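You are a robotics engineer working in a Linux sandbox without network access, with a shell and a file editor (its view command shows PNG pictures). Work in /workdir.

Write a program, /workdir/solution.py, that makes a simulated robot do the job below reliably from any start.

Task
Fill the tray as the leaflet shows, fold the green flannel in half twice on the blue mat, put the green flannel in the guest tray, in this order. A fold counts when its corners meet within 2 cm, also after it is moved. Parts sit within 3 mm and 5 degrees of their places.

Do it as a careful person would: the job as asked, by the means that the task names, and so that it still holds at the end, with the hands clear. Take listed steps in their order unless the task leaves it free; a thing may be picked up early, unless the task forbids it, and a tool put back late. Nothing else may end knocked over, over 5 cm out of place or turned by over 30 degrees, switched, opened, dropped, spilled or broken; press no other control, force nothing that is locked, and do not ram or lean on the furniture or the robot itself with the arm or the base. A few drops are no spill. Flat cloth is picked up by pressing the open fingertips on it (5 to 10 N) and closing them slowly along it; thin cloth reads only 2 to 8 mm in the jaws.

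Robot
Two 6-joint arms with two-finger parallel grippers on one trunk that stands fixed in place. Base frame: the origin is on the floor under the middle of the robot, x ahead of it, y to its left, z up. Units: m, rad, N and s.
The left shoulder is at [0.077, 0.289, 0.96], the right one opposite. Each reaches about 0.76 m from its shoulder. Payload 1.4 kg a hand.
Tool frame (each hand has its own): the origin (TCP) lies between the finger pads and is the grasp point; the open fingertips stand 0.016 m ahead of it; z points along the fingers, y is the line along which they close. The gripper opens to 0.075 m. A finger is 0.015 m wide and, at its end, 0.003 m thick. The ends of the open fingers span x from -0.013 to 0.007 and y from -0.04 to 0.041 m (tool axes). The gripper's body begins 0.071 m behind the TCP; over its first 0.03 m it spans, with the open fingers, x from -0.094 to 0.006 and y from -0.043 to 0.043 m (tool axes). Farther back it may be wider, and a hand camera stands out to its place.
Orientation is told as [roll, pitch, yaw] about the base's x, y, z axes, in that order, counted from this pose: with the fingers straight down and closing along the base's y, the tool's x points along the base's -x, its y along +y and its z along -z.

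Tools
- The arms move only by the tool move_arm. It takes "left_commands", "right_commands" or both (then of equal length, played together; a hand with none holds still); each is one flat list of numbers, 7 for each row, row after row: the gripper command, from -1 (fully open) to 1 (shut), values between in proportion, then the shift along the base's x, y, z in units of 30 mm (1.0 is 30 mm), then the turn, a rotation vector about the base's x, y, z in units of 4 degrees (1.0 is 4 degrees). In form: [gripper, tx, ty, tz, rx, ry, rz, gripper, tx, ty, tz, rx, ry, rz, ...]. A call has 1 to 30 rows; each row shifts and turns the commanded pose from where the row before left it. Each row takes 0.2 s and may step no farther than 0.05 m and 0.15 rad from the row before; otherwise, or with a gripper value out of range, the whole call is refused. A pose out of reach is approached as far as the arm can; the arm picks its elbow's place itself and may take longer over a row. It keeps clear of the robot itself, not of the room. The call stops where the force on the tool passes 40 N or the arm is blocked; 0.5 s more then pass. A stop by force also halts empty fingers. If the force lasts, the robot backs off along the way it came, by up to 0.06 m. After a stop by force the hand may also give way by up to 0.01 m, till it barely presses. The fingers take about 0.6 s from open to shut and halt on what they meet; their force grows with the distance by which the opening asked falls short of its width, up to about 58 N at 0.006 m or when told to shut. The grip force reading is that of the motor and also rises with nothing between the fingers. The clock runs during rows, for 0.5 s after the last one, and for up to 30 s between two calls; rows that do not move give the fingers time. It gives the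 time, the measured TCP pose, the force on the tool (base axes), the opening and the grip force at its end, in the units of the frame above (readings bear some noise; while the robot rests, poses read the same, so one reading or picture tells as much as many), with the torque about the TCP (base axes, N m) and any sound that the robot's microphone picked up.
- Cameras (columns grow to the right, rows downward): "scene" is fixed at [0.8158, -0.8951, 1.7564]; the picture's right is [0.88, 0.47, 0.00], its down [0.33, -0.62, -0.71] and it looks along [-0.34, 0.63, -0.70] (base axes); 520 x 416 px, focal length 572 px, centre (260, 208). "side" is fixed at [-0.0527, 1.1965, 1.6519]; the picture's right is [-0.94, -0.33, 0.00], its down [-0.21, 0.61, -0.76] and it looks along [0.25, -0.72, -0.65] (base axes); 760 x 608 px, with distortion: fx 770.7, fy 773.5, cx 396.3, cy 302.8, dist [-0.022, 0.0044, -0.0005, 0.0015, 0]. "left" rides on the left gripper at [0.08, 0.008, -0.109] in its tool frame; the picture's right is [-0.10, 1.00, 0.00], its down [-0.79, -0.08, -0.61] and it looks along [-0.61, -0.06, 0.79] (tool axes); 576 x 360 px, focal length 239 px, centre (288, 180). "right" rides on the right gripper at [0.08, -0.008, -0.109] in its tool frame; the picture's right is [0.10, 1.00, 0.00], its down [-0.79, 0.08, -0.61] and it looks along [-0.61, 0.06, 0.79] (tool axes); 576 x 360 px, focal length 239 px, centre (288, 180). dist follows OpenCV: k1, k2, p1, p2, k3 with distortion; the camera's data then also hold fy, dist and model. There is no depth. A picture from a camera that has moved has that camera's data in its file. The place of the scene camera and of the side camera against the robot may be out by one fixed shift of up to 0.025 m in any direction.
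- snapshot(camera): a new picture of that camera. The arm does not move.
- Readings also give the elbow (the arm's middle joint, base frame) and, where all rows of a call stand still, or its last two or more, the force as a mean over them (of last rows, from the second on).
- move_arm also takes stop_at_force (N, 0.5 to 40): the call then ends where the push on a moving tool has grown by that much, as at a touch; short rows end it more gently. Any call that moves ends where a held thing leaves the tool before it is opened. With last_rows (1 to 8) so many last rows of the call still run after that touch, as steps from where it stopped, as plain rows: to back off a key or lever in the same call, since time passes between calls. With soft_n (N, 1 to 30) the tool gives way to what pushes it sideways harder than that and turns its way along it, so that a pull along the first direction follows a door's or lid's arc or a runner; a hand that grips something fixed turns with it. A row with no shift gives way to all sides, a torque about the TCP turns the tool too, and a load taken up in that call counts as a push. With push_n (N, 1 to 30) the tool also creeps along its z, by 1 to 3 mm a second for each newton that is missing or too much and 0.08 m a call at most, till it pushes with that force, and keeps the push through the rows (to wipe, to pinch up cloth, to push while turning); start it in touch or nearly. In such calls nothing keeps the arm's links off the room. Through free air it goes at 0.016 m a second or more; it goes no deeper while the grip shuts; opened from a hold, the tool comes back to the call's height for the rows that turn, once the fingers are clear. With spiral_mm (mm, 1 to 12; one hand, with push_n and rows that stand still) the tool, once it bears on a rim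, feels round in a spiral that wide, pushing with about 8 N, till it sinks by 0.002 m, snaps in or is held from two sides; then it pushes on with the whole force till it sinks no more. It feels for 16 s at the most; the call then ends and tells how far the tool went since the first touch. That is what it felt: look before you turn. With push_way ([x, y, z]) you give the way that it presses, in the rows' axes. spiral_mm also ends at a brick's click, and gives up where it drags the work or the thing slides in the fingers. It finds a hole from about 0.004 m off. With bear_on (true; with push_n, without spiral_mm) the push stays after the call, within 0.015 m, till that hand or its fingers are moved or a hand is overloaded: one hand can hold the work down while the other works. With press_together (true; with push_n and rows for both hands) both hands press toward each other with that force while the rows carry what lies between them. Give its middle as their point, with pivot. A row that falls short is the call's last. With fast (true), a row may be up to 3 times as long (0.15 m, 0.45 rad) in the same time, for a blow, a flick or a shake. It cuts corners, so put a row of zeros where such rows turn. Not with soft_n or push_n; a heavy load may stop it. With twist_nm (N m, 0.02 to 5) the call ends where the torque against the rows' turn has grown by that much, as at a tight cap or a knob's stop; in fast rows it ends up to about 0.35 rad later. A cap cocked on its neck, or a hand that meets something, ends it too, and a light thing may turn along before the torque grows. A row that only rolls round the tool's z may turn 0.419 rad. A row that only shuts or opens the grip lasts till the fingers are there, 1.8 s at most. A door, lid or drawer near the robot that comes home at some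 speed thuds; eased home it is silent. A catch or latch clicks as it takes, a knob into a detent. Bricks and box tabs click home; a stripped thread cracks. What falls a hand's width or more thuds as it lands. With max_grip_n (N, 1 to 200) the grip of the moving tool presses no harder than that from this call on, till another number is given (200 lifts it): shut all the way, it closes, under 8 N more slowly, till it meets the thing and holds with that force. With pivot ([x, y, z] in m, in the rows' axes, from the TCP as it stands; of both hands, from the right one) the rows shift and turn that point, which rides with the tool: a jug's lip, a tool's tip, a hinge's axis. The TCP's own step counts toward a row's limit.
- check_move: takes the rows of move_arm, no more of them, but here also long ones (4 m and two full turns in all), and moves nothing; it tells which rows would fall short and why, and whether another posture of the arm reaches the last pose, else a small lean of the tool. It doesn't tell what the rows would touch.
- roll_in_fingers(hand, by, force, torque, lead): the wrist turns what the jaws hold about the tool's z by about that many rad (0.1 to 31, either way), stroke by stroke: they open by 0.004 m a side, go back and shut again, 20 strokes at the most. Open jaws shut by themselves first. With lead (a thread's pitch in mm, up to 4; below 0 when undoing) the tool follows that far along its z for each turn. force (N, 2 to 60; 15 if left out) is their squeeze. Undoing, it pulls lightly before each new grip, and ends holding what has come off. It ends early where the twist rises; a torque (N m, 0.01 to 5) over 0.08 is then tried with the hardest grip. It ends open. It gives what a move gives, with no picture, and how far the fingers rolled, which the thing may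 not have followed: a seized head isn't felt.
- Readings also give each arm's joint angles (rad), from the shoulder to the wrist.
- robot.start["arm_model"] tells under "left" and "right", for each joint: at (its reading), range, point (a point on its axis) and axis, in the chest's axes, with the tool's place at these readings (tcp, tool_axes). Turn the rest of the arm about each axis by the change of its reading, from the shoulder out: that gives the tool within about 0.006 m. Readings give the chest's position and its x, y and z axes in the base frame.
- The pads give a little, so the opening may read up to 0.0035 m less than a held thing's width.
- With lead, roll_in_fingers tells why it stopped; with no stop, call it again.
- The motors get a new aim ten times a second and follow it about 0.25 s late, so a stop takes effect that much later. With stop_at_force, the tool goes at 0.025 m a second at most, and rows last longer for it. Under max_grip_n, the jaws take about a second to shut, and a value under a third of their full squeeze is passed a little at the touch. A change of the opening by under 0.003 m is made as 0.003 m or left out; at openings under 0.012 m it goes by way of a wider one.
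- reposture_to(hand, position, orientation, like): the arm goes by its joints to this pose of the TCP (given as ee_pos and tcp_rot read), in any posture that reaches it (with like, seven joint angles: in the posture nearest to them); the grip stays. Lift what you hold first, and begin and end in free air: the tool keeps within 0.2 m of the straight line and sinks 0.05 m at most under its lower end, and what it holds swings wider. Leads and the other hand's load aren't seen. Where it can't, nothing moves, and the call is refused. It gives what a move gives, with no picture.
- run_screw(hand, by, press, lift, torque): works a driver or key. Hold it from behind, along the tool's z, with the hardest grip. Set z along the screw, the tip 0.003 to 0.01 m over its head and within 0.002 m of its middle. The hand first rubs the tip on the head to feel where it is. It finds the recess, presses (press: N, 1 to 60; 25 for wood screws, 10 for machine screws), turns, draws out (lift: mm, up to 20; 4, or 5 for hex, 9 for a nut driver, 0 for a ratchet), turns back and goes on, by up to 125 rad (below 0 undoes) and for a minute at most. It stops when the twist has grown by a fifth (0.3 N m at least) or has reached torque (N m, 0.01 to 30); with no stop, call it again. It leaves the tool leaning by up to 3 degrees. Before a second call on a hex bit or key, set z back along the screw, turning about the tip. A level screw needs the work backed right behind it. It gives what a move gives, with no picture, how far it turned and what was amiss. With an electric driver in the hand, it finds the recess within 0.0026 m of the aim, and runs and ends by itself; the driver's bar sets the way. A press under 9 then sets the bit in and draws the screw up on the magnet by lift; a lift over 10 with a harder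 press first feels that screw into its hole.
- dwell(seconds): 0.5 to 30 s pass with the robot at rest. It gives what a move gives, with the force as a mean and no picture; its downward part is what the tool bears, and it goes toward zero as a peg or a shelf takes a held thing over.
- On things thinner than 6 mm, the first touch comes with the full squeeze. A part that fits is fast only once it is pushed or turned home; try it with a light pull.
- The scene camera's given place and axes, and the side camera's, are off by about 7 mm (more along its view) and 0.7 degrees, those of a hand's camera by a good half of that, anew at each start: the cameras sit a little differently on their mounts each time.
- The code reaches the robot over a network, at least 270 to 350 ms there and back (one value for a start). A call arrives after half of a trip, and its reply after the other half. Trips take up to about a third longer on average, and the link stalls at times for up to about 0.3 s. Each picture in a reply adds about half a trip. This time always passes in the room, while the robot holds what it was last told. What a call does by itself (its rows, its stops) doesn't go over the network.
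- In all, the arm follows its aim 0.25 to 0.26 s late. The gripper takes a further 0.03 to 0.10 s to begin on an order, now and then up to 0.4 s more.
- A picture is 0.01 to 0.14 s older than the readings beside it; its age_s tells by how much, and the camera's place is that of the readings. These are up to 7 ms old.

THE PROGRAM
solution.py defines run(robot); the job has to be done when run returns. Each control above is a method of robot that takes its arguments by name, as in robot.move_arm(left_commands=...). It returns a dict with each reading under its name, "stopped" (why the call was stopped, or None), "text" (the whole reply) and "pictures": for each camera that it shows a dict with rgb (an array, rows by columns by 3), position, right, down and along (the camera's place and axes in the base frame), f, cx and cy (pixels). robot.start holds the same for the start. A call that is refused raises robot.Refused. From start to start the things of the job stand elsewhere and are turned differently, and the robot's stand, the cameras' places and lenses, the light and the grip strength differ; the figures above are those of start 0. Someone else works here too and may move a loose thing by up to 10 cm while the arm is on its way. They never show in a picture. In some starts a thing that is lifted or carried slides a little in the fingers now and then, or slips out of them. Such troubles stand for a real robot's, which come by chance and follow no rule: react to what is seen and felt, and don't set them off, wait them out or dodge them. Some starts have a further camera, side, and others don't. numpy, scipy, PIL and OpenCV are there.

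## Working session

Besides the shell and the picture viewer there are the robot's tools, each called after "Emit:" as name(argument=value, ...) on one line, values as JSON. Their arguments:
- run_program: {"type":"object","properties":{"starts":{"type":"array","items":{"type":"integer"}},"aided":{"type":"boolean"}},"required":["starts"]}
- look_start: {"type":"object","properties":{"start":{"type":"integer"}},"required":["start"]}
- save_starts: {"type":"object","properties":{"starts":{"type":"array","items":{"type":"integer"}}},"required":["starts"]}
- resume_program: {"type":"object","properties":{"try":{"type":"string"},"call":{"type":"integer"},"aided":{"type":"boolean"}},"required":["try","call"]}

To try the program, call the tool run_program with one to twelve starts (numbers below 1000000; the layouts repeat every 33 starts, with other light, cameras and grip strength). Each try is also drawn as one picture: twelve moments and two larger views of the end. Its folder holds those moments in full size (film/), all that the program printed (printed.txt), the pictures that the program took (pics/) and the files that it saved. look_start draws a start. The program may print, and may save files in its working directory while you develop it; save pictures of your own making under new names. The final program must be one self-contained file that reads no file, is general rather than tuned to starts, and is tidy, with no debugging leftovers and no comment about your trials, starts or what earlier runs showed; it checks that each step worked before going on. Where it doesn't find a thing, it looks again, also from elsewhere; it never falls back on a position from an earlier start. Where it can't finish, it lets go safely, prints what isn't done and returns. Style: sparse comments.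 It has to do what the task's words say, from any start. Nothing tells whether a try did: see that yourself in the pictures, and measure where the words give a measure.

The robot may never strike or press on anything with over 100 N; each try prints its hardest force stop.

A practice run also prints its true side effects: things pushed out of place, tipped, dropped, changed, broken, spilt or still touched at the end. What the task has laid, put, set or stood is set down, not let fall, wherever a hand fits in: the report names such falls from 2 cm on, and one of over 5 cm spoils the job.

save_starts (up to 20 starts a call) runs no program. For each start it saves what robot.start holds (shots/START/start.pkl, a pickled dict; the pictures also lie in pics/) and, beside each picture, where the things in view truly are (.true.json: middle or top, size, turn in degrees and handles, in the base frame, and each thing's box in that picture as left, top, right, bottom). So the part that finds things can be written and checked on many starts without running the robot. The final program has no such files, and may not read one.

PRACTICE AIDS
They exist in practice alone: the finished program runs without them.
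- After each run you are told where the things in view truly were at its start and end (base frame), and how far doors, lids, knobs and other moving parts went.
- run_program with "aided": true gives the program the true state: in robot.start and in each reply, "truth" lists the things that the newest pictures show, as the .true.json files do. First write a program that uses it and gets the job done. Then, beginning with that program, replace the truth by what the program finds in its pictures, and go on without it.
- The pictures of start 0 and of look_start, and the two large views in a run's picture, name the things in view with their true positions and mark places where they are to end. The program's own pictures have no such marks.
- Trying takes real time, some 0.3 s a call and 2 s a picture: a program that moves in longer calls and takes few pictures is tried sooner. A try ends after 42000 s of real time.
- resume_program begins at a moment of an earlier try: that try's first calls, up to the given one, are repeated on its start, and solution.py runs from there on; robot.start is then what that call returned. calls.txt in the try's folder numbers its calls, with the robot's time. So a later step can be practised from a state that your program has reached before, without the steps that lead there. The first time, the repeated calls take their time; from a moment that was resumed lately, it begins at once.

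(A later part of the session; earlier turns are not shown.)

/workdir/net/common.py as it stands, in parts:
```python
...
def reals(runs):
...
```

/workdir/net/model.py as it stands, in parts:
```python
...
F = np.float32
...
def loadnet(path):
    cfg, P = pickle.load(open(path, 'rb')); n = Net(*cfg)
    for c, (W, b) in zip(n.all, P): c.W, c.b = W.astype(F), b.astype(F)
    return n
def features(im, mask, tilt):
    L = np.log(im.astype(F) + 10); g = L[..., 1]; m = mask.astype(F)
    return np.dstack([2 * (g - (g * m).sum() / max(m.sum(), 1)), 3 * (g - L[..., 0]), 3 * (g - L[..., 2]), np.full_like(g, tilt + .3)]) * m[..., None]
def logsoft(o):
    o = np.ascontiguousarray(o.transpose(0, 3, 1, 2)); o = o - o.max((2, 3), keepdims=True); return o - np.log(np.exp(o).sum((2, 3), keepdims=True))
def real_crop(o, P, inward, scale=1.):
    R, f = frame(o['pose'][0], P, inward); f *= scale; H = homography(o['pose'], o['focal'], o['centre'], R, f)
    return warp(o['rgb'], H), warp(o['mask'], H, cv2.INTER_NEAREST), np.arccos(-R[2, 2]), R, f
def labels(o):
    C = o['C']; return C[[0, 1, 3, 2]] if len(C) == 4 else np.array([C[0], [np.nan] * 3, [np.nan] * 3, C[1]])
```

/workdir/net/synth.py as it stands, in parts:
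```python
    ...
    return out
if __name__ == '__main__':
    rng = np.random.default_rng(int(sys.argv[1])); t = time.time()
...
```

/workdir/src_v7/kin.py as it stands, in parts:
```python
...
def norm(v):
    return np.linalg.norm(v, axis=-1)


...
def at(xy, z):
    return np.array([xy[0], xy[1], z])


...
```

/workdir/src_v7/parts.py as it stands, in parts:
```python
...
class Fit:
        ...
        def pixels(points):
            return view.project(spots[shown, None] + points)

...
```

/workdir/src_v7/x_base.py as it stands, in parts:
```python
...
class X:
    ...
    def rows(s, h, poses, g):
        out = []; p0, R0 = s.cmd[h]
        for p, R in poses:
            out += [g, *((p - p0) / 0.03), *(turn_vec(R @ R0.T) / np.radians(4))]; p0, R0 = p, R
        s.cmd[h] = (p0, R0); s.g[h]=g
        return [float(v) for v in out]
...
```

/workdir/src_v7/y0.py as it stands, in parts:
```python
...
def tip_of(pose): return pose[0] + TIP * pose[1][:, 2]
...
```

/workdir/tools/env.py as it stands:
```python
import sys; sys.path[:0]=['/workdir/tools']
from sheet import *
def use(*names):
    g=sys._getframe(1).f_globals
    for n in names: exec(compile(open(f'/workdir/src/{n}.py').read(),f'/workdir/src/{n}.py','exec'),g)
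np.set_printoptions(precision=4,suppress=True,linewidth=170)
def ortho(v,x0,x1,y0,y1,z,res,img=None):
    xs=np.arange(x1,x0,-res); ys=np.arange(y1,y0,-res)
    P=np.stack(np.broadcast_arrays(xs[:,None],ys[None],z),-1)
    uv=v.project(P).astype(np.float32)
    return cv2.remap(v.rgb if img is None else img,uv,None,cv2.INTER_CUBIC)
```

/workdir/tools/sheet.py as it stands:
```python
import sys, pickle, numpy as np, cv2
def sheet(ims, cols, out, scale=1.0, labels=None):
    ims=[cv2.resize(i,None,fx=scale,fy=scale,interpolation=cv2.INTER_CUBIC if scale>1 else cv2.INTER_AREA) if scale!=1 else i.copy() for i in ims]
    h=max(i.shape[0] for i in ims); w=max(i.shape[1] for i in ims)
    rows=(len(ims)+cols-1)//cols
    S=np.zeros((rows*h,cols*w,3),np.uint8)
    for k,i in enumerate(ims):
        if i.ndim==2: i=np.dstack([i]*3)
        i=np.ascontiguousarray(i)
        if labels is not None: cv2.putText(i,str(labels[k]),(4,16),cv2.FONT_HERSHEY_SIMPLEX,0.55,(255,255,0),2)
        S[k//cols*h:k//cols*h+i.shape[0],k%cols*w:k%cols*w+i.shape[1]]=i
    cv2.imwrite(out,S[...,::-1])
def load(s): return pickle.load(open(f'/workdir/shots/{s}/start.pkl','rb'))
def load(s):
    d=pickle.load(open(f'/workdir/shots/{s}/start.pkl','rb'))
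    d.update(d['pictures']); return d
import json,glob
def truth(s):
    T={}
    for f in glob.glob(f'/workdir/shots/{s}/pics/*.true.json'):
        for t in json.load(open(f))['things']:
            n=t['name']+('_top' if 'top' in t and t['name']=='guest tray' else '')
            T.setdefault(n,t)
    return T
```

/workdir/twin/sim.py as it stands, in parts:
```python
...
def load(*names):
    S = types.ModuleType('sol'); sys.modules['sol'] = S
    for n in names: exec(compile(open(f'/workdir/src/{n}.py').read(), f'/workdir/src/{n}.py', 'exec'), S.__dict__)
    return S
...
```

```bash
cd /workdir/tools; cat n10.py; python n10.py 049 2>&1 | head -32 | cut -c1-120; cat d1.py; cat ../net/common.py ../net/model.py
```

```text
import sys, glob, re, numpy as np
for run in sys.argv[1:]:
  rows = []
  for d in sorted(glob.glob(f'../runs/{run}_start*')):
    cur = None; first = True
    for line in open(d + '/say.txt'):
        if '] corner taken' in line:
            m = re.search(r'\| r (\d) (\S+) w(\S+)', line); l = re.search(r'\| l (\d) (\S+) w(\S+)', line)
            if not m: cur = None; continue
            cur = [d.split('start')[1] + ('*' if first else ' '), 'L%s%s' % (l[1], l[2]) if l else '', 'R%s%s w%s' % m.groups()]; rows.append(cur)
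        elif cur and '] trailed' in line:
            m = re.search(r'trailed (\w)\w+ (\d+)', line); cur.append(m[1] + m[2]); first = False
        elif cur and '] picked' in line and '| r' in line:
            l = re.search(r'\| l (\d) (\S+) w(\S+)', line)
            if l: cur.append('l%s/%.0f' % (l[1], np.linalg.norm(eval(l[2])[:2])))
        elif 'SURVEY' in line: cur = None
  print(run)
  for r in rows:
    if len(r) > 3: print(r[0].ljust(4), r[1].ljust(16), r[2].ljust(21), ' '.join(r[3:]))
049
100* L3(1,0,2)        R1(3,-12,7) w6.3      F580 l0/9 T664
100  L1(16,28,-18)    R3(9,4,-6) w4.4       F521 l2/9 F730
100  L1(5,-4,4)       R3(-1,0,3) w6.8       F475 l2/8 T621
100  L2(18,8,-15)     R0(-29,-3,-2) w6.3    F509 l1/5 F481
100  L1(-14,90,-1)    R3(-16,1,9) w3.8      F558 l0/5 T576
101* L3(35,19,8)      R1(-7,5,-4) w4.2      F615 l0/4 F752
101  L3(3,-1,2)       R1(-6,3,-2) w4.2      F499 l2/2 T1011
101  L2(-0,1,3)       R0(-1,-1,3) w6.8      F594 l3/5 F422
101  L2(2,1,4)        R0(11,-4,7) w3.4      F476 l1/4 T959
101  L1(4,-2,-0)      R3(11,-13,9) w6.1     F462 l2/28 F720
101  L0(1,-0,1)       R2(38,-29,-1) w6.5    F498 l1/12 F532
101  L2(0,0,1)        R0(6,-8,1) w4.2       F406 l1/16 T941
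104* L3(3,3,-1)       R1(-12,-9,1) w5.2     F470 l2/3 T796
104  L3(4,-5,14)      R1(-2,-22,-2) w3.5    F497 l2/30 T761
104  L3(5,0,1)        R1(5,-21,5) w5.2      F506 l2/18 T925
104  L3(4,-0,5)       R1(-1,-25,4) w3.5     F459 l2/0 F419
104  L1(4,-9,23)      R3(-0,1,-8) w6.1      F540 l0/4 T731
107* L3(-3,4,-4)      R1(-4,2,16) w5.0      F696 l0/4 F878
107  L3(1,-5,4)       R1(2,-10,6) w4.0      F555 l2/1 T1052
107  L3(0,-2,-1)      R1(1,-31,-1) w4.3     F397 l0/30 F442
107  L1(-16,10,27)    R3(5,-16,5) w3.4      F534 l0/5 F521
107  L2(1,-1,2)       R0(3,-32,18) w6.5     F451 l1/5 T906
108* L3(5,-0,-4)      R1(-2,3,2) w4.3       F560 l0/7 F774
108  L3(4,-0,3)       R1(2,-6,10) w6.6      F503 l2/35 F878
108  L2(-23,3,-14)    R0(5,-16,-2) w5.8     F424 l3/21 T743
111* L3(1,2,-4)       R1(4,-11,9) w6.7      F631 l0/4 T806
111  L3(-9,7,2)       R1(3,-11,13) w3.1     F685 l2/4 T820
111  L3(-6,4,32)      R1(2,-29,3) w6.2      F347 l0/3 F358
111  L3(2,1,-3)       R1(-10,-40,4) w4.2    F579 l0/4 T950
111  L0(8,17,-20)     R2(4,-9,1) w3.4       F580 l3/3 T903
114* L3(-1,2,2)       R1(26,-1,-18) w6.8    F406 l2/56 F454
# collect real peeks -> ../net/real_RUN.pkl (rgb, camera, true corners in layer order)
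from c1 import *
import re, os
for run in sys.argv[1].split(','):
    out=[]
    for d in sorted(glob.glob(f'/workdir/runs/{run}_start*')):
        s=int(d.split('start')[1]); want={}
        for g,l in enumerate(re.findall(r'peek (\w+) (.*?) ids ([\d ]+)',open(d+'/say.txt').read())):
            for n in l[1].split():
                if n!='None': want[int(n)]=(l[0],[int(i) for i in l[2].split()],g)
        if not want: continue
        for v in views(d.split('/')[-1],want):
            tag,ids,g=want[v.n]
            if not any(t['name']=='green flannel' for t in v.truth): continue
            C=tcorners(v,s%33 if s>39 else s)
            out.append(dict(run=run,start=s,n=v.n,tag=tag,group=f'{run}:{s}:{g}',ids=ids,all=C,C=C[ids],png=v.png,pose=v.pose,focal=v.focal,centre=v.centre,camera=v.camera,free=cv2.imencode('.png',v.free)[1],cast=v.cast,world=v.world))
    pickle.dump(out,open(f'../net/real_{run}.pkl','wb')); print(run,len(out),len({o['group'] for o in out}),[sum(o['tag']==t for o in out) for t in ('F1','F2','BAY')])
import sys; sys.path[:0]=['/workdir/tools']
from env import *
use('kin','cam','world')
SIZE, PIXEL = 96, 0.0011
def frame(eye, target, inward):
    """virtual camera looking at the target: axes and focal length"""
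    z = unit(target - eye); x = unit(cross(z, UP + 0.3 * at(inward, 0)))
    return np.column_stack([x, cross(z, x), z]), norm(target - eye) / PIXEL
def homography(pose, focal, centre, R, f):
    K = np.array([[focal[0], 0, centre[0]], [0, focal[1], centre[1]], [0, 0, 1]]); c = (SIZE - 1) / 2
    return K @ pose[1].T @ R @ np.linalg.inv([[f, 0, c], [0, f, c], [0, 0, 1]])
def warp(im, H, flags=cv2.INTER_LINEAR): return cv2.warpPerspective(im, H, (SIZE, SIZE), flags=flags | cv2.WARP_INVERSE_MAP)
def pixels(P, eye, R, f):
    c = (P - eye) @ R; return c[..., :2] / c[..., 2:] * f + (SIZE - 1) / 2
def reals(runs):
    out = []
    for r in runs: out += pickle.load(open(f'/workdir/net/real_{r}.pkl', 'rb'))
    for o in out:
        o['rgb'] = cv2.imdecode(o['png'], 1); o['mask'] = cv2.imdecode(o['free'], 0)
        left = o['tag'] == 'BAY' or (o['tag'] == 'F1' and o['camera'] == 'left')
        o['inward'] = np.array([1, -1 if left else 1]) / 2 ** .5
        o['floor'] = TABLE + 0.008 * (o['tag'] == 'BAY')
    return out
COLS = ((255,0,0),(255,255,0),(0,255,255),(255,0,255))
def show(ims, uvs, cols, out, k=2.6, labels=None):
    T = []
    for im, uv in zip(ims, uvs):
        im = cv2.resize(im, None, fx=k, fy=k, interpolation=cv2.INTER_CUBIC)
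        for u, c in zip(uv, COLS):
            if np.isfinite(u).all(): cv2.circle(im, tuple(np.round((np.clip(u,-99,300) + .5) * k - .5).astype(int)), 2, c, -1)
        T.append(im)
    sheet(T, cols, out, 1, labels or [''] * len(T))
from common import *
from scipy.linalg.blas import sgemm
F = np.float32
def fold(x): n, h, w, c = x.shape; return x.reshape(n, h // 2, 2, w // 2, 2, c).transpose(0, 1, 3, 2, 4, 5).reshape(n, h // 2, w // 2, 4 * c)
def unfold(x): n, h, w, c = x.shape; return x.reshape(n, h, w, 2, 2, c // 4).transpose(0, 1, 3, 2, 4, 5).reshape(n, 2 * h, 2 * w, c // 4)
def padded(x, relu=False):
    n, h, w, c = x.shape; m = n * (h + 1) * (w + 1); buf = np.zeros((m + 2 * (w + 2), c), F)
    view = buf[w + 2:w + 2 + m].reshape(n, h + 1, w + 1, c)[:, :h, :w]
    if relu: np.maximum(x, 0, out=view)
    else: view[...] = x
    return buf, m
def offs(w): return [w + 2 + i * (w + 1) + j for i in (-1, 0, 1) for j in (-1, 0, 1)]
def taps(buf, m, w, Ws, out):
    for a in range(0, m, 1024):
        b = min(m, a + 1024); o = out[a:b].T
        for k, W in zip(offs(w), Ws): sgemm(1., W.T, buf[k + a:k + b].T, 1., o, overwrite_c=1)
    return out
class Conv:
    def __init__(s, rng, k, ci, co, gain=1., relu=True):
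        s.k, s.relu = k, relu; s.W = (rng.standard_normal((k * k, ci, co)) * gain * (2 / (k * k * ci)) ** .5).astype(F); s.b = np.zeros(co, F)
    def __call__(s, x):
        n, h, w, c = x.shape; s.x = x
        if s.k == 1:
            s.a = (np.maximum(x, 0) if s.relu else x).reshape(-1, c); return (s.a @ s.W[0] + s.b).reshape(n, h, w, -1)
        s.a, m = padded(x, s.relu); out = np.empty((m, len(s.b)), F); out[:] = s.b
        return taps(s.a, m, w, s.W, out).reshape(n, h + 1, w + 1, -1)[:, :h, :w]
    def back(s, g, need=True):
        n, h, w, c = s.x.shape
        if s.k == 1:
            g = g.reshape(-1, g.shape[-1]); s.gW += (s.a.T @ g)[None]; s.gb += np.ones(len(g), F) @ g; d = (g @ s.W[0].T).reshape(s.x.shape)
        else:
            gb, m = padded(g); G = gb[w + 2:w + 2 + m]; s.gb += np.ones(m, F) @ G
            for t, k in enumerate(offs(w)): s.gW[t] += s.a[k:k + m].T @ G
            if not need: return None
            d = taps(gb, m, w, np.ascontiguousarray(s.W[::-1].transpose(0, 2, 1)), np.zeros((m, c), F)).reshape(n, h + 1, w + 1, c)[:, :h, :w]
        return d * (s.x > 0) if s.relu else d
class Net:
    def __init__(s, A=16, B=32, C=48, nb=1, nc=2, nd=1, seed=0):
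        r = np.random.default_rng(seed); s.cfg = A, B, C, nb, nc, nd
        def blocks(n, c): return [(Conv(r, 3, c, c), Conv(r, 3, c, c, .2)) for _ in range(n)]
        s.a1, s.a2, s.b0 = Conv(r, 3, 16, A, relu=False), Conv(r, 3, A, A), Conv(r, 1, 4 * A, B); s.bs = blocks(nb, B)
        s.c0 = Conv(r, 1, 4 * B, C); s.cs = blocks(nc, C); s.up = Conv(r, 1, C, 4 * B, .5); s.ds = blocks(nd, B); s.head = Conv(r, 1, B, 16, .1)
        s.all = [s.a1, s.a2, s.b0, *sum(s.bs, ()), s.c0, *sum(s.cs, ()), s.up, *sum(s.ds, ()), s.head]
    def __call__(s, x):
        def res(x, bl):
            for p, q in bl: x = x + q(p(x))
            return x
        b = res(s.b0(fold(s.a2(s.a1(fold(x))))), s.bs)
        return unfold(s.head(res(b + unfold(s.up(res(s.c0(fold(b)), s.cs))), s.ds)))
    def back(s, g):
        def res(g, bl):
            for p, q in bl[::-1]: g = g + p.back(q.back(g))
            return g
        g = res(s.head.back(fold(g)), s.ds)
        g = g + unfold(s.c0.back(res(s.up.back(fold(g)), s.cs)))
        s.a1.back(s.a2.back(unfold(s.b0.back(res(g, s.bs)))), False)
    def save(s, path): pickle.dump((s.cfg, [(c.W, c.b) for c in s.all]), open(path, 'wb'))
def loadnet(path):
    cfg, P = pickle.load(open(path, 'rb')); n = Net(*cfg)
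    for c, (W, b) in zip(n.all, P): c.W, c.b = W.astype(F), b.astype(F)
    return n
def features(im, mask, tilt):
    L = np.log(im.astype(F) + 10); g = L[..., 1]; m = mask.astype(F)
    return np.dstack([2 * (g - (g * m).sum() / max(m.sum(), 1)), 3 * (g - L[..., 0]), 3 * (g - L[..., 2]), np.full_like(g, tilt + .3)]) * m[..., None]
def logsoft(o):
    o = np.ascontiguousarray(o.transpose(0, 3, 1, 2)); o = o - o.max((2, 3), keepdims=True); return o - np.log(np.exp(o).sum((2, 3), keepdims=True))
def real_crop(o, P, inward, scale=1.):
    R, f = frame(o['pose'][0], P, inward); f *= scale; H = homography(o['pose'], o['focal'], o['centre'], R, f)
    return warp(o['rgb'], H), warp(o['mask'], H, cv2.INTER_NEAREST), np.arccos(-R[2, 2]), R, f
def labels(o):
    C = o['C']; return C[[0, 1, 3, 2]] if len(C) == 4 else np.array([C[0], [np.nan] * 3, [np.nan] * 3, C[1]])
```

```bash
cd /workdir/net; cat train.py; wc synth.py; ls -la *.pkl | cut -c20-120
```

```text
from model import *
import time, argparse
cv2.setNumThreads(1)
ap = argparse.ArgumentParser()
for k, v in dict(name='a', steps=20000, cfg='16,32,48,1,2,1', real=0., runs='045,046,047', init='', lr=.01, hold='', batch=32, teach='').items(): ap.add_argument('--' + k, type=type(v), default=v)
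A = ap.parse_args(); rng = np.random.default_rng()
R = reals(A.runs.split(',')); held = lambda o: A.hold == 'all' or (A.hold and o['start'] % 3 == int(A.hold))
train, test = [o for o in R if not held(o)], [o for o in R if held(o)] or R[::3]
train += [o for o in train if len(o['C']) == 4]
def degrade(im, strong):
    im = im.astype(F); s = rng.uniform(.25, 1.25) if strong else rng.uniform(-.8, .8)
    if s > .3: im = cv2.GaussianBlur(im, (0, 0), s)
    if rng.random() < .5: im = im + F(rng.uniform(0, 1.0 if strong else .5)) * (im - cv2.GaussianBlur(im, (0, 0), rng.uniform(.7, 1.5)))
    if strong:
        g = im[..., 1:2]; im = g + cv2.GaussianBlur(im - g, (0, 0), rng.uniform(.3, 1.3))
    a, b = rng.integers(0, 400, 2); im = im + NOISE[rng.integers(2), a:a + SIZE, b:b + SIZE] * F(rng.uniform(0, 4 if strong else 2))
    im = np.clip(im * np.exp(rng.standard_normal(3) * .03 + rng.standard_normal() * .1).astype(F), 0, 255)
    return 170 * (im / 170) ** F(np.exp(rng.standard_normal() * .13))
NOISE = rng.standard_normal((2, 512, 512, 3)).astype(F) * .6 + rng.standard_normal((2, 512, 512, 1)).astype(F) * .8; NOISE[1] = cv2.GaussianBlur(NOISE[1], (0, 0), .7) * 2
def holes(mask, p):
    if rng.random() < .3 * p:
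        t = np.array([rng.uniform(0, 96), rng.uniform(-5, 42)]); a = -np.pi / 2 + rng.uniform(-.8, .8)
        cv2.fillConvexPoly(mask, np.int32([t + [-2, 0], t + [2, 0], t + 120 * np.array([np.cos(a + .3), np.sin(a + .3)]), t + 120 * np.array([np.cos(a - .3), np.sin(a - .3)])]), 0)
    if rng.random() < .25 * p:
        a = rng.uniform(-.5, np.pi + .5); n = np.array([np.cos(a), np.sin(a)]); t = 48 + n * rng.uniform(25, 55); e = np.array([-n[1], n[0]]) * 200
        cv2.fillConvexPoly(mask, np.int32([t + e, t - e, t - e + 200 * n, t + e + 200 * n]), 0)
    return mask
def real_sample(o, aug):
    j = rng.standard_normal(2) * rng.choice([.005, .01]) * aug; inward = rz(rng.standard_normal() * .15 * aug)[:2, :2] @ o['inward']
    P = at(np.median(o['C'], 0)[:2] + .008 * inward + j, o['floor'] + .014)
    im, mask, tilt, Rm, f = real_crop(o, P, inward, np.exp(rng.standard_normal() * .05 * aug)); uv = pixels(labels(o), o['pose'][0], Rm, f)
    return (features(degrade(im, 0), holes(mask, .5), tilt + rng.standard_normal() * .04) if aug else features(im, mask, tilt)), uv
def synth():
    while True:
        for p in rng.permutation(glob.glob('syn_*.npz')):
            try: D = np.load(p); im, uv, tilt = D['im'], D['uv'], D['tilt']
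            except Exception: continue
            for i in rng.permutation(len(im)): yield features(degrade(im[i], 1), holes(np.ones((SIZE, SIZE), np.uint8), 1), tilt[i]), uv[i]
S = synth(); CELL = np.arange(48) * 2 + .5
def targets(uv):
    ok = np.isfinite(uv[..., 0]); u = np.clip(np.nan_to_num(uv), 0, 95)
    gx, gy = (np.exp(-.5 * ((CELL - u[..., k, None]) / 1.15) ** 2) for k in (0, 1))
    return (gy[..., :, None] * gx[..., None, :] / (gx.sum(-1) * gy.sum(-1))[..., None, None] * ok[..., None, None]).astype(F), ok
def evaluate(net):
    E = []; NL = []
    for a in range(0, len(test), 8):
        x, uv = map(np.array, zip(*[real_sample(o, 0) for o in test[a:a + 8]])); lp = logsoft(net(x)); T, ok = targets(uv); p = np.exp(lp)
        e = norm(np.stack([p.sum(2) @ CELL, p.sum(3) @ CELL], -1) - uv); four = ok.all(1); E.append(e[four]); NL.append(-(T * lp).sum((2, 3))[four])
    return 'real nll %s med %s' % (np.vstack(NL).mean(0).round(2), np.median(np.vstack(E), 0).round(1))
net = loadnet(A.init) if A.init else Net(*map(int, A.cfg.split(','))); print('params', sum(c.W.size for c in net.all))
for c in net.all: c.m = np.zeros_like(c.W); c.v = np.zeros_like(c.W); c.mb = np.zeros_like(c.b); c.vb = np.zeros_like(c.b)
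def ortho_(G):
    X = G.T / (np.linalg.norm(G) + 1e-9) if G.shape[0] > G.shape[1] else G / (np.linalg.norm(G) + 1e-9)
    for _ in range(5): M = X @ X.T; X = 3.4445 * X + (-4.775 * M + 2.0315 * M @ M) @ X
    return X.T if G.shape[0] > G.shape[1] else X
t0 = time.time(); run = []
for step in range(1, A.steps + 1):
    for c in net.all: c.gW = np.zeros_like(c.W); c.gb = np.zeros_like(c.b)
    for _ in range(A.batch // 4):
        B = []
        for _ in range(4):
            x, uv = real_sample(train[rng.integers(len(train))], 1) if rng.random() < A.real else next(S)
            if rng.random() < .5: x, uv = x[:, ::-1], np.c_[95 - uv[:, 0], uv[:, 1]]
            B.append((x, uv))
        x, uv = map(np.array, zip(*B)); lp = logsoft(net(x)); T, ok = targets(uv); run.append(np.where(ok, -(T * lp).sum((2, 3)), np.nan))
        net.back(np.ascontiguousarray(((np.exp(lp) * ok[..., None, None] - T) / F(A.batch)).transpose(0, 2, 3, 1), F))
    lr = A.lr * min(1, step / 100) * min(1, 1.4 * (1 - step / A.steps) + .01)
    for c in net.all:
        c.mb = .9 * c.mb + .1 * c.gb; c.vb = .99 * c.vb + .01 * c.gb ** 2; c.b -= F(lr * .2) * c.mb / (np.sqrt(c.vb / (1 - .99 ** step)) + 1e-8)
        c.m = F(.93) * c.m + c.gW
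        if c is net.head:
            c.v = .99 * c.v + .01 * c.gW ** 2; c.W -= F(lr * .2 * .07) * c.m / (np.sqrt(c.v / (1 - .99 ** step)) + 1e-8)
        else:
            G = (c.gW + F(.93) * c.m).reshape(-1, c.W.shape[2]); c.W *= F(1 - lr * .015); c.W -= (F(lr * max(1, G.shape[1] / G.shape[0]) ** .5) * ortho_(G)).reshape(c.W.shape)
    if step % max(A.steps // 30, 50) == 0 or step == A.steps:
        print(step, '%.0fs' % (time.time() - t0), np.nanmean(np.vstack(run), 0).round(2), evaluate(net), flush=True); run = []; net.save(A.name + '.pkl')
  170  2171 13969 synth.py
agent   560522 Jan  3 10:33 a.pkl
agent  5452594 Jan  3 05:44 real_045.pkl
agent 45282229 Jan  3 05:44 real_046.pkl
agent 44525442 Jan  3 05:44 real_047.pkl
agent 21807769 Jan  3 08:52 real_048.pkl
agent   276015 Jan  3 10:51 s.pkl
```

```bash
cd /workdir/tools; time python d1.py 049; cat ../src/cam.py | head -120
```

```text
049 179 46 [0, 107, 72]


# ---------------------------------------------------------------- pictures

def sample(image, uv):
    flat = np.clip(uv, -9e3, 9e3).astype(np.float32).reshape(-1, 2)
    grid = np.resize(flat, (len(flat) // 1024 + 1, 1024, 2))
    out = cv2.remap(image, grid, None, cv2.INTER_LINEAR, borderMode=cv2.BORDER_REPLICATE)
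    return out.reshape(-1, *image.shape[2:])[:len(flat)].reshape(uv.shape[:-1] + image.shape[2:])


def slopes(image, blur):
    soft = cv2.GaussianBlur(image, (0, 0), blur)
    return np.dstack([cv2.Sobel(soft, -1, 1, 0), cv2.Sobel(soft, -1, 0, 1)]) / 8


def across(image, uv, normals, reach):
    """Profiles of an image across edge points, in quarter pixels, and their offsets."""
    offsets = np.arange(-reach - 1.5, reach + 1.51, 0.25)
    along = normals[:, ::-1] * [1, -1]
    line = uv[:, None] + offsets[:, None] * normals[:, None]
    return sum(sample(image, line + k * along[:, None]) for k in (-1, 0, 1)) / 3, offsets


def rises(profiles):
    return 4 * ndimage.gaussian_filter1d(profiles, 2.5, axis=1, order=1)


def peaks(strength, offsets):
    """Where along each profile the strength peaks, and how high; 0 if it does so at an end."""
    strength, offsets = strength[:, 5:-5], offsets[5:-5]
    best = strength.argmax(1)
    i = np.clip(best, 1, len(offsets) - 2)
    a, b, c = (strength[np.arange(len(i)), i + k] for k in (-1, 0, 1))
    return offsets[i] + 0.125 * np.clip((a - c) / np.minimum(a - 2 * b + c, -1e-9), -1, 1), b * (best == i)


class View:
    def __init__(self, picture):
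        self.rgb = np.ascontiguousarray(picture['rgb'], np.uint8)
        self.focal = np.array([picture['f'], picture.get('fy', picture['f'])], float)
        self.centre = np.array([picture['cx'], picture['cy']], float) - 0.5
        if np.any(picture.get('dist', 0)):
            K = np.vstack([np.c_[np.diag(self.focal), self.centre], UP])
            self.rgb = cv2.undistort(self.rgb, K, np.array(picture['dist'], float))
        axes = np.array([picture['right'], picture['down'], picture['along']]).T
        self.given = self.pose = np.array(picture['position'], float), Rot.from_matrix(axes).as_matrix()
        self.colour = self.rgb.astype(np.float32) + 4
        self.light = self.colour[..., 0] + self.colour[..., 1]
        self.blue = (self.colour[..., 2] - self.colour[..., 0]) / (1.5 * np.percentile(self.colour[::4, ::4], 75))
        self.free = np.ones(self.rgb.shape[:2], np.uint8)
        self.hues, self.maps = None, {}

    def lens(self):
        """A copy without the pixels."""
        bare = copy.copy(self)
        bare.rgb = bare.colour = bare.light = bare.blue = bare.free = bare.hues = bare.maps = None
        return bare

    def local(self, points, pose=None):
        p, R = pose or self.pose
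        return (np.asarray(points) - p) @ R

    def project(self, points, pose=None):
        c = self.local(points, pose)
        return c[..., :2] / np.maximum(c[..., 2:], 1e-3) * self.focal + self.centre

    def rays(self, uv):
        xy = (np.asarray(uv, float) - self.centre) / self.focal
        return np.concatenate([xy, np.ones_like(xy[..., :1])], -1) @ self.pose[1].T

    def on_plane(self, uv, z):
        d = self.rays(uv)
        return self.pose[0] + d * ((z - self.pose[0][2]) / np.minimum(d[..., 2:], -1e-6))

    def sees(self, uv, border=3):
        h, w = self.free.shape
        u, v = np.moveaxis(np.round(np.clip(uv, -9e3, 9e3)).astype(int), -1, 0)
        inside = (u >= border) & (u < w - border) & (v >= border) & (v < h - border)
        return inside & (self.free[np.clip(v, 0, h - 1), np.clip(u, 0, w - 1)] > 0)

    def normals(self, points, tangents, pose=None):
        t = unit(self.project(points + 1e-4 * tangents, pose) - self.project(points, pose))
        return t[:, ::-1] * [-1, 1]

    def pull(self, points, normals, pose=None):
        """How far points move along their picture normals per metre that they move in the room."""
        c = self.local(points, pose)
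        n = normals * self.focal / c[:, 2:]
        return np.c_[n, -(n * c[:, :2]).sum(1) / c[:, 2]] @ (pose or self.pose)[1].T

    def hull(self, points, pose=None, grow=0):
        mask = np.zeros_like(self.free)
        corners = cv2.convexHull(np.round(np.clip(self.project(points, pose), -3e3, 3e3) * 8).astype(np.int32))
        cv2.fillConvexPoly(mask, corners, 1, shift=3)
        if grow:
            cv2.polylines(mask, [corners], True, 1, 2 * grow, shift=3)
        return mask > 0

    def mask_gripper(self, mount, opening):
        for side in (-1, 1):
            slices = finger_corners(opening, side)
            for pair in zip(slices, slices[1:]):
                self.free[self.hull(np.vstack(pair), mount, 2)] = 0
        body = list(itertools.product((-0.095, 0.008), (-0.046, 0.046), (-0.058, -0.1)))
        self.free[self.hull(body, mount, 2)] = 0


# Edges of the open fingers as their camera sees them, in mm in the tool's frame.
FINGER_EDGES = np.array([
    [5.1, -39.8, 15.8, 5.1, -44.5, -10.8], [5.3, -44.2, -10.9, 5.6, -59.4, -47.8], [-6.5, -37.2, 15.4, 2.3, -37.5, 16.2],
    [-44.7, -38.8, -27.8, -4.9, -36.7, 16.7], [5.5, 38.6, 15.9, -3.7, 38.1, 14.7], [-5.2, 37.6, 15.8, -52.6, 40.5, -37.2],
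    [5.1, 45.7, -11.1, 5.0, 41.0, 15.7], [5.5, 62.8, -53.2, 5.3, 45.4, -11.2], [5.2, -38.4, 15.1, 7.1, -40.3, 14.1],
    [5.8, 41.1, 15.3, 4.3, 38.4, 15.7], [11.9, -56.3, -55.6, 3.6, -61.8, -67.6], [7.7, 61.3, -60.0, 7.5, 61.1, -53.9]]) / 1000


def fit_mount(views, mount):
    """The camera's true pose in the tool's frame, from the outline of the open fingers."""
    view, image = views[0], np.mean([v.light for v in views], 0)
    spans = [(e[:3], e[3:], np.linspace(0.15, 0.85, max(3, int(norm(e[3:] - e[:3]) / 0.003)))) for e in FINGER_EDGES]
real	0m2.927s
user	0m2.411s
sys	0m0.517s
```

```bash
cd /workdir/net; cat > fuse.py <<'E'
from model import *
import collections
from scipy import ndimage
cv2.setNumThreads(1)
def groups(runs):
    G = collections.defaultdict(list)
    for o in reals(runs):
        if len(o['C']) == 4: G[o['group']].append(o)
    return G
def heat(net, g, P, flip=True, scale=1.):
    out = []
    for o in g:
        im, mask, tilt, R, f = real_crop(o, P, o['inward'], scale); x = features(im, mask, tilt)
        lp = logsoft(net(np.array([x, x[:, ::-1]])))
        out.append((.5 * (np.exp(lp[0]) + np.exp(lp[1][..., ::-1])), o['pose'][0], R, f, mask.mean()))
    return out
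def truemax(C): return norm(C[:, None, :2] - C[:, :2]).max()
if __name__ == '__main__':
    name = sys.argv[1]; G = groups(sys.argv[2].split(',')); rng = np.random.default_rng(0); res = {}
    nets = {k: loadnet(name.replace('#', str(k)) + '.pkl') for k in range(3)}
    for key, g in G.items():
        o = g[0]; P = at(np.median(o['C'], 0)[:2] + .008 * o['inward'] + rng.standard_normal(2) * .004, o['floor'] + .014)
        res[key] = dict(P=P, C=labels(o), floor=o['floor'], inward=o['inward'], tag=o['tag'], maps=heat(nets[o['start'] % 3], g, P))
    pickle.dump(res, open(f'heat_{name}.pkl', 'wb')); print(len(res), collections.Counter(len(r['maps']) for r in res.values()))
E
cat > fuse2.py <<'E'
from fuse import *
XY = np.arange(-.042, .0421, .0015); Z = np.arange(.002, .064, .003)
GRID = np.stack(np.meshgrid(XY, XY, Z, indexing='ij'), -1).astype(F)
def rs(image, uv):
    return cv2.remap(image, uv.reshape(len(XY), -1, 2).astype(F), None, cv2.INTER_LINEAR, borderMode=cv2.BORDER_REPLICATE).reshape(uv.shape[:-1] + (4,))
ZP = -.5 * np.minimum(((Z[:, None] - [.004, .009, .022, .03]) / [.004, .008, .016, .016]) ** 2, 8).astype(F)
def posterior(r, beta=.6, blur=.5, floor=1e-5, align=2):
    origin = at(r['P'], r['floor']); uvs = [(pixels(GRID + origin, e, R, f) - .5) / 2 for _, e, R, f, _ in r['maps']]
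    H = [np.ascontiguousarray(m[0].transpose(1, 2, 0)) for m in r['maps']]
    def logs(b): return [np.log((cv2.GaussianBlur(h, (0, 0), b) if b else h) + F(floor)) for h in H]
    shift = np.zeros((len(H), 2))
    def post(terms, beta):
        L = F(beta) * sum(terms) + ZP; p = np.exp(L - L.max((0, 1, 2))); return p / p.sum((0, 1, 2))
    for it in range(align):
        LH = logs(1.2 if it == 0 else .7); terms = [rs(l, uv + s) for l, uv, s in zip(LH, uvs, shift)]; p = post(terms, beta)
        for v in range(len(H)):
            ij = np.clip(np.round(uvs[v]).astype(int), 0, 47); flat = (ij[..., 1] * 48 + ij[..., 0]).ravel()
            seen = np.stack([np.bincount(flat, p[..., l].ravel(), 48 * 48).reshape(48, 48) for l in range(4)], -1).astype(F)
            d = np.arange(-3, 4); pad = np.pad(cv2.GaussianBlur(H[v], (0, 0), .5), ((3, 3), (3, 3), (0, 0)))
            S = np.array([[np.log((pad[3 + i:51 + i, 3 + j:51 + j] * seen).sum((0, 1)) + 1e-4).sum() - (i * i + j * j) / 2 / 1.2 ** 2 for j in d] for i in d])
            w = np.exp(S - S.max()); w /= w.sum(); shift[v] = w.sum(0) @ d, w.sum(1) @ d
    LH = logs(blur)
    return post([rs(l, uv + s) for l, uv, s in zip(LH, uvs, shift)], beta * (4 / len(H)) ** .5).sum(2), shift
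def samples(p, rng, n=1500):
    flat = p.reshape(-1, 4).astype(float); k = np.stack([np.searchsorted(np.cumsum(flat[:, l]) / flat[:, l].sum(), rng.random(n)) for l in range(4)], 1).clip(0, len(XY) ** 2 - 1)
    return np.stack([XY[k // len(XY)], XY[k % len(XY)]], -1)
def evaluate(res, show=False, **kw):
    rng = np.random.default_rng(0); rows = []
    for key, r in res.items():
        p, sh = posterior(r, **kw); S = samples(p, rng); m = norm(S[:, :, None] - S[:, None]).max((1, 2)); t = truemax(r['C'])
        E = np.median(S, 0) + r['P'][:2] - r['C'][:, :2]; E -= np.median(E, 0)
        rows.append((key, r['tag'], len(r['maps']), t * 1e3, np.median(m) * 1e3, m.std() * 1e3, (m < .02).mean(), norm(E) * 1e3, np.abs(sh).max()))
    t, e, pr = (np.array([r[k] for r in rows]) for k in (3, 4, 6)); near = t < 32
    print(kw, 'n', len(t), 'bias %.1f mad %.1f sd %.1f' % (np.median((e - t)[near]), np.median(np.abs(e - t)[near]), (e - t)[near].std()), 'nll %.3f' % -np.log(np.where(t < 20, pr, 1 - pr).clip(.01, 1)).mean(), 'err', np.median([r[7] for r in rows], 0).round(1),
          ' '.join('%.2f:%d/%d' % (th, (t[pr > th] < 20).sum(), (pr > th).sum()) for th in (.3, .5, .7, .9)), 'of', (t < 20).sum())
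    if show:
        for r in sorted(rows, key=lambda r: -r[6]):
            if r[6] > .3 or r[3] < 20: print(r[0], r[1], r[2], 'true %.0f est %.0f+-%.0f P %.2f' % r[3:7], r[7].round().astype(int), '%.1f' % r[8])
    return rows
if __name__ == '__main__':
    res = pickle.load(open(f'heat_{sys.argv[1]}.pkl', 'rb'))
    evaluate(res, len(sys.argv) > 2)
E
time python fuse.py a 046,047,048,049; time python fuse2.py a 1 | cut -c1-200
```

```text
122 Counter({4: 78, 3: 26, 2: 17, 1: 1})
{} n 122 bias -0.1 mad 1.0 sd 4.0 nll 0.252 err [0.9 1.5 1.  0.8] 0.30:37/53 0.50:33/39 0.70:28/33 0.90:19/21 of 38
046:5:4 F2 4 true 12 est 13+-2 P 1.00 [1 0 1 1] 0.2
049:100:3 BAY 4 true 11 est 12+-2 P 1.00 [1 1 0 1] 0.5
047:4:3 F2 3 true 14 est 14+-2 P 1.00 [4 7 0 0] 0.8
049:101:1 BAY 4 true 14 est 12+-2 P 1.00 [2 1 0 1] 0.4
049:115:1 F2 4 true 13 est 12+-2 P 1.00 [1 3 1 2] 0.2
046:8:2 F2 4 true 12 est 12+-2 P 1.00 [2 3 1 1] 0.2
049:100:4 BAY 4 true 14 est 15+-2 P 1.00 [1 2 1 1] 0.2
049:107:7 BAY 4 true 16 est 15+-2 P 1.00 [1 1 1 1] 0.2
049:101:0 F2 4 true 14 est 14+-2 P 0.99 [1 0 1 1] 0.2
049:100:2 F2 4 true 15 est 15+-2 P 0.99 [1 2 1 2] 0.4
049:101:2 BAY 4 true 14 est 15+-2 P 0.99 [2 0 0 1] 0.4
049:107:5 F2 4 true 16 est 16+-2 P 0.99 [2 1 2 1] 0.1
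046:8:3 BAY 4 true 17 est 15+-2 P 0.99 [ 1 12  1  1] 0.1
046:27:4 F2 4 true 16 est 15+-3 P 0.97 [1 9 2 1] 0.5
049:93:0 F2 4 true 22 est 16+-2 P 0.96 [ 1 13  1  3] 0.5
046:6:2 F2 4 true 19 est 14+-3 P 0.96 [ 1 11  1  0] 0.2
046:27:5 BAY 4 true 18 est 11+-5 P 0.95 [11  4  5  2] 0.8
049:101:3 F2 4 true 16 est 17+-2 P 0.94 [2 1 1 1] 0.2
049:107:2 BAY 4 true 17 est 16+-2 P 0.94 [1 2 1 1] 0.3
049:114:0 F2 4 true 13 est 15+-4 P 0.93 [1 2 1 1] 0.2
049:100:0 F2 4 true 34 est 14+-5 P 0.91 [ 6 24  7  6] 0.3
046:0:2 F2 4 true 15 est 17+-2 P 0.90 [1 1 2 2] 0.2
046:9:2 F2 4 true 19 est 12+-5 P 0.88 [ 4 13  4  5] 0.4
047:27:7 F2 3 true 18 est 18+-2 P 0.87 [1 0 1 0] 1.1
046:15:2 F2 4 true 16 est 16+-5 P 0.86 [1 2 0 1] 0.3
046:0:3 BAY 4 true 19 est 18+-3 P 0.81 [1 1 1 0] 0.2
049:93:2 BAY 4 true 17 est 18+-2 P 0.81 [1 1 1 1] 0.6
047:13:3 F2 3 true 20 est 19+-2 P 0.78 [0 2 1 2] 0.2
046:6:3 BAY 4 true 21 est 17+-4 P 0.77 [4 6 5 5] 0.4
049:107:3 BAY 4 true 19 est 18+-3 P 0.77 [1 0 1 0] 0.1
047:27:4 F2 3 true 21 est 18+-3 P 0.73 [1 5 0 1] 1.0
049:107:1 F2 4 true 19 est 19+-2 P 0.72 [1 0 1 1] 0.2
047:3:6 F2 2 true 21 est 18+-6 P 0.72 [0 9 0 1] 0.2
049:93:3 BAY 4 true 19 est 19+-2 P 0.68 [1 1 2 1] 0.1
047:4:2 F2 2 true 19 est 20+-3 P 0.61 [1 0 1 1] 0.1
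048:79:0 F2 4 true 18 est 19+-2 P 0.60 [1 1 1 1] 0.1
049:73:0 F2 4 true 20 est 19+-2 P 0.59 [1 0 1 0] 0.2
049:111:3 BAY 4 true 20 est 19+-2 P 0.57 [2 1 1 1] 0.1
047:1:2 F2 3 true 21 est 20+-4 P 0.56 [1 0 0 3] 0.3
049:104:1 F2 3 true 19 est 20+-3 P 0.50 [0 3 0 1] 0.2
049:115:0 F2 4 true 27 est 20+-7 P 0.49 [ 1  4 15  1] 0.2
048:79:1 BAY 4 true 20 est 20+-2 P 0.49 [0 1 1 0] 0.4
046:15:3 BAY 2 true 19 est 20+-5 P 0.49 [ 1 13  1  1] 0.1
046:9:3 BAY 4 true 20 est 20+-5 P 0.46 [1 4 2 2] 0.5
049:111:0 F2 4 true 19 est 20+-7 P 0.46 [ 5 10  6  5] 0.4
049:104:2 BAY 4 true 21 est 20+-3 P 0.43 [1 8 2 1] 0.3
047:16:4 F2 2 true 20 est 20+-3 P 0.42 [0 1 0 0] 0.1
049:111:5 F2 4 true 22 est 21+-4 P 0.40 [1 0 3 0] 0.2
046:11:2 F2 4 true 26 est 21+-3 P 0.37 [1 6 2 2] 0.4
049:130:0 F2 3 true 20 est 41+-18 P 0.37 [ 1  1 18  2] 0.1
047:1:5 F2 3 true 39 est 21+-8 P 0.36 [25 15  6  5] 0.2
047:3:3 F2 2 true 21 est 21+-3 P 0.35 [0 0 0 1] 0.1
049:107:6 BAY 4 true 22 est 20+-2 P 0.33 [2 1 2 1] 0.4
047:14:2 F2 2 true 20 est 37+-11 P 0.05 [ 6  6 21  7] 0.3
real	0m15.370s
user	0m25.033s
sys	0m0.519s

real	0m7.506s
user	0m6.849s
sys	0m0.711s
```

```bash
cd /workdir; cd tools; cat > h2.py <<'E'
import pickle, sys, glob, numpy as np
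from env import *; use('kin')
def mm(a): return '(' + ','.join('%4.0f' % (x * 1000) for x in a) + ')'
rows = []
for run in sys.argv[1:]:
  for d in sorted(glob.glob(f'../runs/{run}_start*')):
    try: log = pickle.load(open(d + '/notes.pkl', 'rb'))
    except Exception as e: continue
    for i, (tag, a, c, arms) in enumerate(log):
        if tag != 'corner taken' or i + 5 >= len(log) or log[i + 2][0] != 'trailed' or not log[i + 3][0].startswith('picked'): continue
        j = i + 3
        if log[j + 1][0].startswith('picked'): j += 1
        if j + 2 >= len(log) or log[j + 2][0] != 'trailed': continue
        t1, pk, st, t2 = log[i + 2], log[j], log[j + 1], log[j + 2]
        r = norm(c - tip_of(arms['right'][0])).argmin(); far = (r + 2) % 4
        lt = tip_of(pk[3]['left'][0]); A, B = sorted(((r + 1) % 4, (r + 3) % 4), key=lambda k: norm(st[2][k] - tip_of(st[3]['left'][0])))
        R = tip_of(st[3]['right'][0]); R2 = tip_of(t2[3]['right'][0])
        rows.append((t2[1][0], t2[1][1], '%s w%4.1f%s b-a%s hang a%s b%s far%s | b%s far%s' % (d.split('start')[1].rjust(3), pk[3]['left'][1] * 1000, 't' if 'top' in pk[0] else ' ', mm(t1[2][B] - t1[2][A]), mm((st[2][A] - R)[1:]), mm(st[2][B] - R), mm(st[2][far] - R), mm((t2[2][B] - R2)[:2]), mm((t2[2][far] - R2)[:2]))))
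for r in sorted(rows): print('FT'[r[0]], '%.2f' % r[1], r[2])
E
python h2.py 049 | cut -c1-170
```

```text
F 0.31  77 w 7.8t b-a(-117,  -9,   4) hang a( 175, -72) b(  19, 162, -73) far( -48, 137,-206) | b(  13,  99) far( -82, 226)
F 0.32 130 w 4.0  b-a(  -2,-101,  63) hang a( 245, -66) b(  10,  74, -22) far(   6, 328,-121) | b(   8,  66) far(  11, 327)
F 0.34 114 w13.0t b-a(  21,  14,  95) hang a( 199, -14) b(  16, 206, -23) far(   1, 301,-169) | b(  93, 175) far( -30, 301)
F 0.36 111 w14.0  b-a(  -9, -85,  23) hang a( 182, -20) b(  -9, 109,  10) far( -33, 262,-180) | b(  -9, 141) far(   7, 343)
F 0.36 115 w 6.4  b-a(  -3, -18,  10) hang a( 221,   6) b(  -4, 210,  42) far(  -6, 297,-243) | b(  34, 217) far(-137, 276)
F 0.37  73 w 3.0  b-a( -37,-214, 117) hang a( 167,-196) b(  -8, -18,  11) far( -10, 224,   2) | b( -12, -18) far(  73, 238)
F 0.38 115 w 7.5  b-a(  89, 100,  -9) hang a( 164,  30) b( -54, 170, -88) far( -16, 304,-167) | b( -46, 178) far( -46, 332)
F 0.40 115 w 8.5  b-a(  77,   8, -15) hang a( 208,  14) b( -23, 228, -49) far( -31, 291,-199) | b(  26, 207) far( -20, 351)
F 0.41 114 w 5.3  b-a( 202,-109,  62) hang a( 228,  15) b(  40, -21, -97) far(  20, 234,-245) | b(  53, -30) far(-142, 204)
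F 0.42 104 w 6.1  b-a(   3, -11,  16) hang a( 232,  -3) b(  -7, 218,  30) far( -34, 310,-253) | b(  46, 252) far(-164, 294)
F 0.42 101 w 4.2  b-a( 169, -59,  85) hang a( 222,   1) b(  34,  81, -30) far(  39, 261,-245) | b(  40,  45) far(-173, 220)
F 0.44 107 w 7.7  b-a( -20, -62,  50) hang a( 232, -20) b( -40, 129,  14) far( -43, 316,-158) | b( 158,  97) far( -40, 338)
F 0.45 114 w 8.6  b-a(-116,  16, -84) hang a( 133, -52) b(   9,  -6,-194) far( -47, 231,-193) | b( -84,   6) far(-110, 207)
F 0.46 130 w 6.8  b-a( -16,   7,   0) hang a( 229,  -6) b(  -9, 229,  -7) far( -21, 301,-219) | b(  90, 248) far(-186, 283)
F 0.47  73 w 4.1  b-a(   6,   9,   3) hang a( 216,   5) b( -11, 219,  11) far(   8, 257,-262) | b(  63, 223) far(-150, 248)
F 0.48 100 w 4.2  b-a( 127, -46,  -1) hang a( 214,  -5) b(  36,   4,-155) far(  31, 253,-261) | b( -15,  -8) far(-131, 237)
F 0.52 107 w 4.1  b-a(  25,  32,   4) hang a( 229,   4) b( -18, 256,   8) far(  -3, 312,-267) | b(  81, 260) far(-177, 290)
F 0.53 101 w 4.9  b-a( 120, -19,  -5) hang a( 213,  21) b(   3,  11,-150) far(  57, 278,-213) | b( -33, -33) far(-113, 266)
F 0.56 130 w 6.8  b-a(  61,  43,  10) hang a( 224,   2) b(   6, 223,-160) far(   6, 292,-266) | b( -29, 138) far(-191, 264)
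F 0.59  73 w 5.9  b-a( -26, -63,  39) hang a( 243,  16) b(  10,  20,-271) far( -38, 206,-293) | b(-172,  51) far(-213, 194)
F 0.66  93 w 4.4  b-a(  43,  54,  -3) hang a( 229,  -4) b(  -2, 169,-223) far( -17, 264,-287) | b(-114, 166) far(-203, 249)
F 0.68 115 w 3.4  b-a(  56,  23,   3) hang a( 217,   9) b(  -5, -21,-220) far(  26, 228,-272) | b( -77, -57) far(-206, 223)
F 0.72 101 w 4.6  b-a( 124,  12,  24) hang a( 186,  23) b(  14, -10,-239) far(  77, 211,-204) | b(-178,   3) far(-106, 186)
F 0.73 100 w 4.0  b-a( 154, 110,  -4) hang a( 210,  -2) b(  57,  97,-268) far( -71, 272,-253) | b(-146,  42) far(-161, 284)
F 0.75 101 w 2.7  b-a( 291,  -7,  -1) hang a( 227,  11) b(  83, 109,-255) far( -13, 272,-286) | b(-141, -15) far(-202, 264)
F 0.77 108 w 2.7  b-a( 150,  15, -10) hang a( 223,  23) b(  95,  36,-267) far(  -3, 281,-270) | b(-136,  -8) far(-193, 275)
F 0.80 130 w 6.8  b-a(  43,   8,   0) hang a( 232, -52) b(  22,  93,-278) far(  40, 281,-212) | b(-209,  96) far( -64, 278)
F 0.88 107 w 3.2  b-a( 101,  67,  -1) hang a( 226,  -0) b(  68,  11,-278) far(  -0, 290,-272) | b(-167,  10) far(-198, 290)
F 0.88 108 w 7.0  b-a( -21,  75,  -7) hang a( 179,   5) b( -26,  -9,-276) far(  33, 266,-266) | b(-213,  -7) far(-138, 288)
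T 0.58 100 w 6.3  b-a( 122,  67,  39) hang a( 211,   0) b( -12,  -4,-210) far(  11, 262,-284) | b( -58, -33) far(-185, 246)
T 0.62 100 w 7.2  b-a(  94,  27,   0) hang a( 207, -15) b(  42,  -4,-252) far( -75, 258,-215) | b(-141, -18) far( -85, 290)
T 0.66 100 w 2.9  b-a( 171, -24,  -3) hang a( 231,  16) b(  18,  -9,-256) far(  18, 275,-278) | b(-132, -54) far(-196, 254)
T 0.73 104 w 2.6  b-a(  35, -10,   8) hang a( 231,  -8) b(  42, -40,-239) far(   5, 253,-280) | b(-147, -57) far(-193, 249)
T 0.74 108 w 6.8  b-a(  39,-105,  79) hang a( 232,  14) b(   4,  -2,-236) far( -58, 296,-236) | b(-131, -20) far(-147, 295)
T 0.75  77 w 5.1  b-a(   8,  33,  -7) hang a( 214,   8) b( -22, -37,-261) far( -42, 261,-260) | b(-178, -61) far(-182, 255)
T 0.76 104 w 8.1  b-a(  20, 126,   5) hang a( 162,  -1) b(  38,  25,-271) far(  30, 224,-260) | b(-193,  23) far(-143, 245)
T 0.77  73 w 8.9  b-a(  22, -11,  13) hang a( 154, -50) b(  13,  16,-262) far( -10, 260,-271) | b(-169,  10) far(-173, 301)
T 0.80 104 w 3.5  b-a(  37, -54,   0) hang a( 231,   3) b( -33, -29,-236) far( -46, 264,-272) | b(-152, -58) far(-201, 254)
T 0.80  77 w 5.9  b-a(  41, -80,   1) hang a( 229,  -3) b( -15, -52,-203) far(   8, 245,-261) | b(-105, -68) far(-185, 239)
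T 0.81 111 w 5.6  b-a( 174,  -3,  -1) hang a( 218,  -0) b(  -6,  -1,-242) far(  14, 284,-265) | b(-149, -45) far(-183, 269)
T 0.82 111 w 5.0  b-a(  89, -11,   0) hang a( 226,   4) b(  -9, -55,-214) far( -13, 233,-275) | b(-133, -72) far(-204, 234)
T 0.83 115 w 3.5  b-a(  72,-108,   0) hang a( 232,   7) b( -40, -59,-193) far(  23, 225,-272) | b(-120, -88) far(-202, 218)
T 0.85  93 w 6.9  b-a(  14,  56,  -8) hang a( 188,  11) b( -15, -15,-241) far(  23, 288,-236) | b(-172, -22) far(-128, 287)
T 0.90 111 w 3.9  b-a(  73,  -3,  -2) hang a( 230,   3) b( -28,  12,-254) far(  26, 300,-257) | b(-177, -25) far(-187, 288)
T 0.91 107 w 4.0  b-a(  97, -49,   0) hang a( 227,   3) b(  18, -18,-255) far( -48, 282,-252) | b(-177, -46) far(-187, 271)
T 0.92 114 w 4.7  b-a( -19,  67, -21) hang a( 195,  18) b(  -3,  -2,-272) far(  29, 270,-253) | b(-212,  -1) far(-154, 307)
T 0.93 104 w 6.4  b-a(  -2,  57, -21) hang a( 232,  31) b( -17, -13,-288) far( -18, 262,-261) | b(-225, -13) far(-161, 295)
T 0.93 114 w 4.6  b-a(  31,  49,  -2) hang a( 221,  -7) b(  10,   3,-274) far( -46, 281,-252) | b(-211,   3) far(-153, 309)
T 0.94 101 w 4.2  b-a( 221,  -6,   8) hang a( 220,   9) b(  28,  -1,-268) far(  10, 305,-236) | b(-215, -11) far(-171, 304)
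T 0.95 111 w 5.0  b-a(   6,  26,  -6) hang a( 224,   6) b(  -4, -56,-266) far( -30, 250,-285) | b(-205, -66) far(-206, 252)
T 0.96 101 w 4.2  b-a( 190, -28,  -4) hang a( 227,   2) b(  25,  10,-269) far( -18, 311,-234) | b(-219,   5) far(-167, 317)
T 1.00 114 w 3.5  b-a( 220,  -2,  -3) hang a( 231,  13) b( -38,  -2,-286) far( -49, 307,-265) | b(-237,  -7) far(-195, 306)
T 1.01 101 w 3.4  b-a(  19,  -7,  -2) hang a( 229,  13) b(   1, -20,-273) far(   4, 288,-253) | b(-220, -25) far(-184, 290)
T 1.05 107 w 3.2  b-a(   5,  23,  -3) hang a( 232,   1) b( -32, -26,-271) far( -40, 280,-270) | b(-221, -28) far(-194, 284)
```

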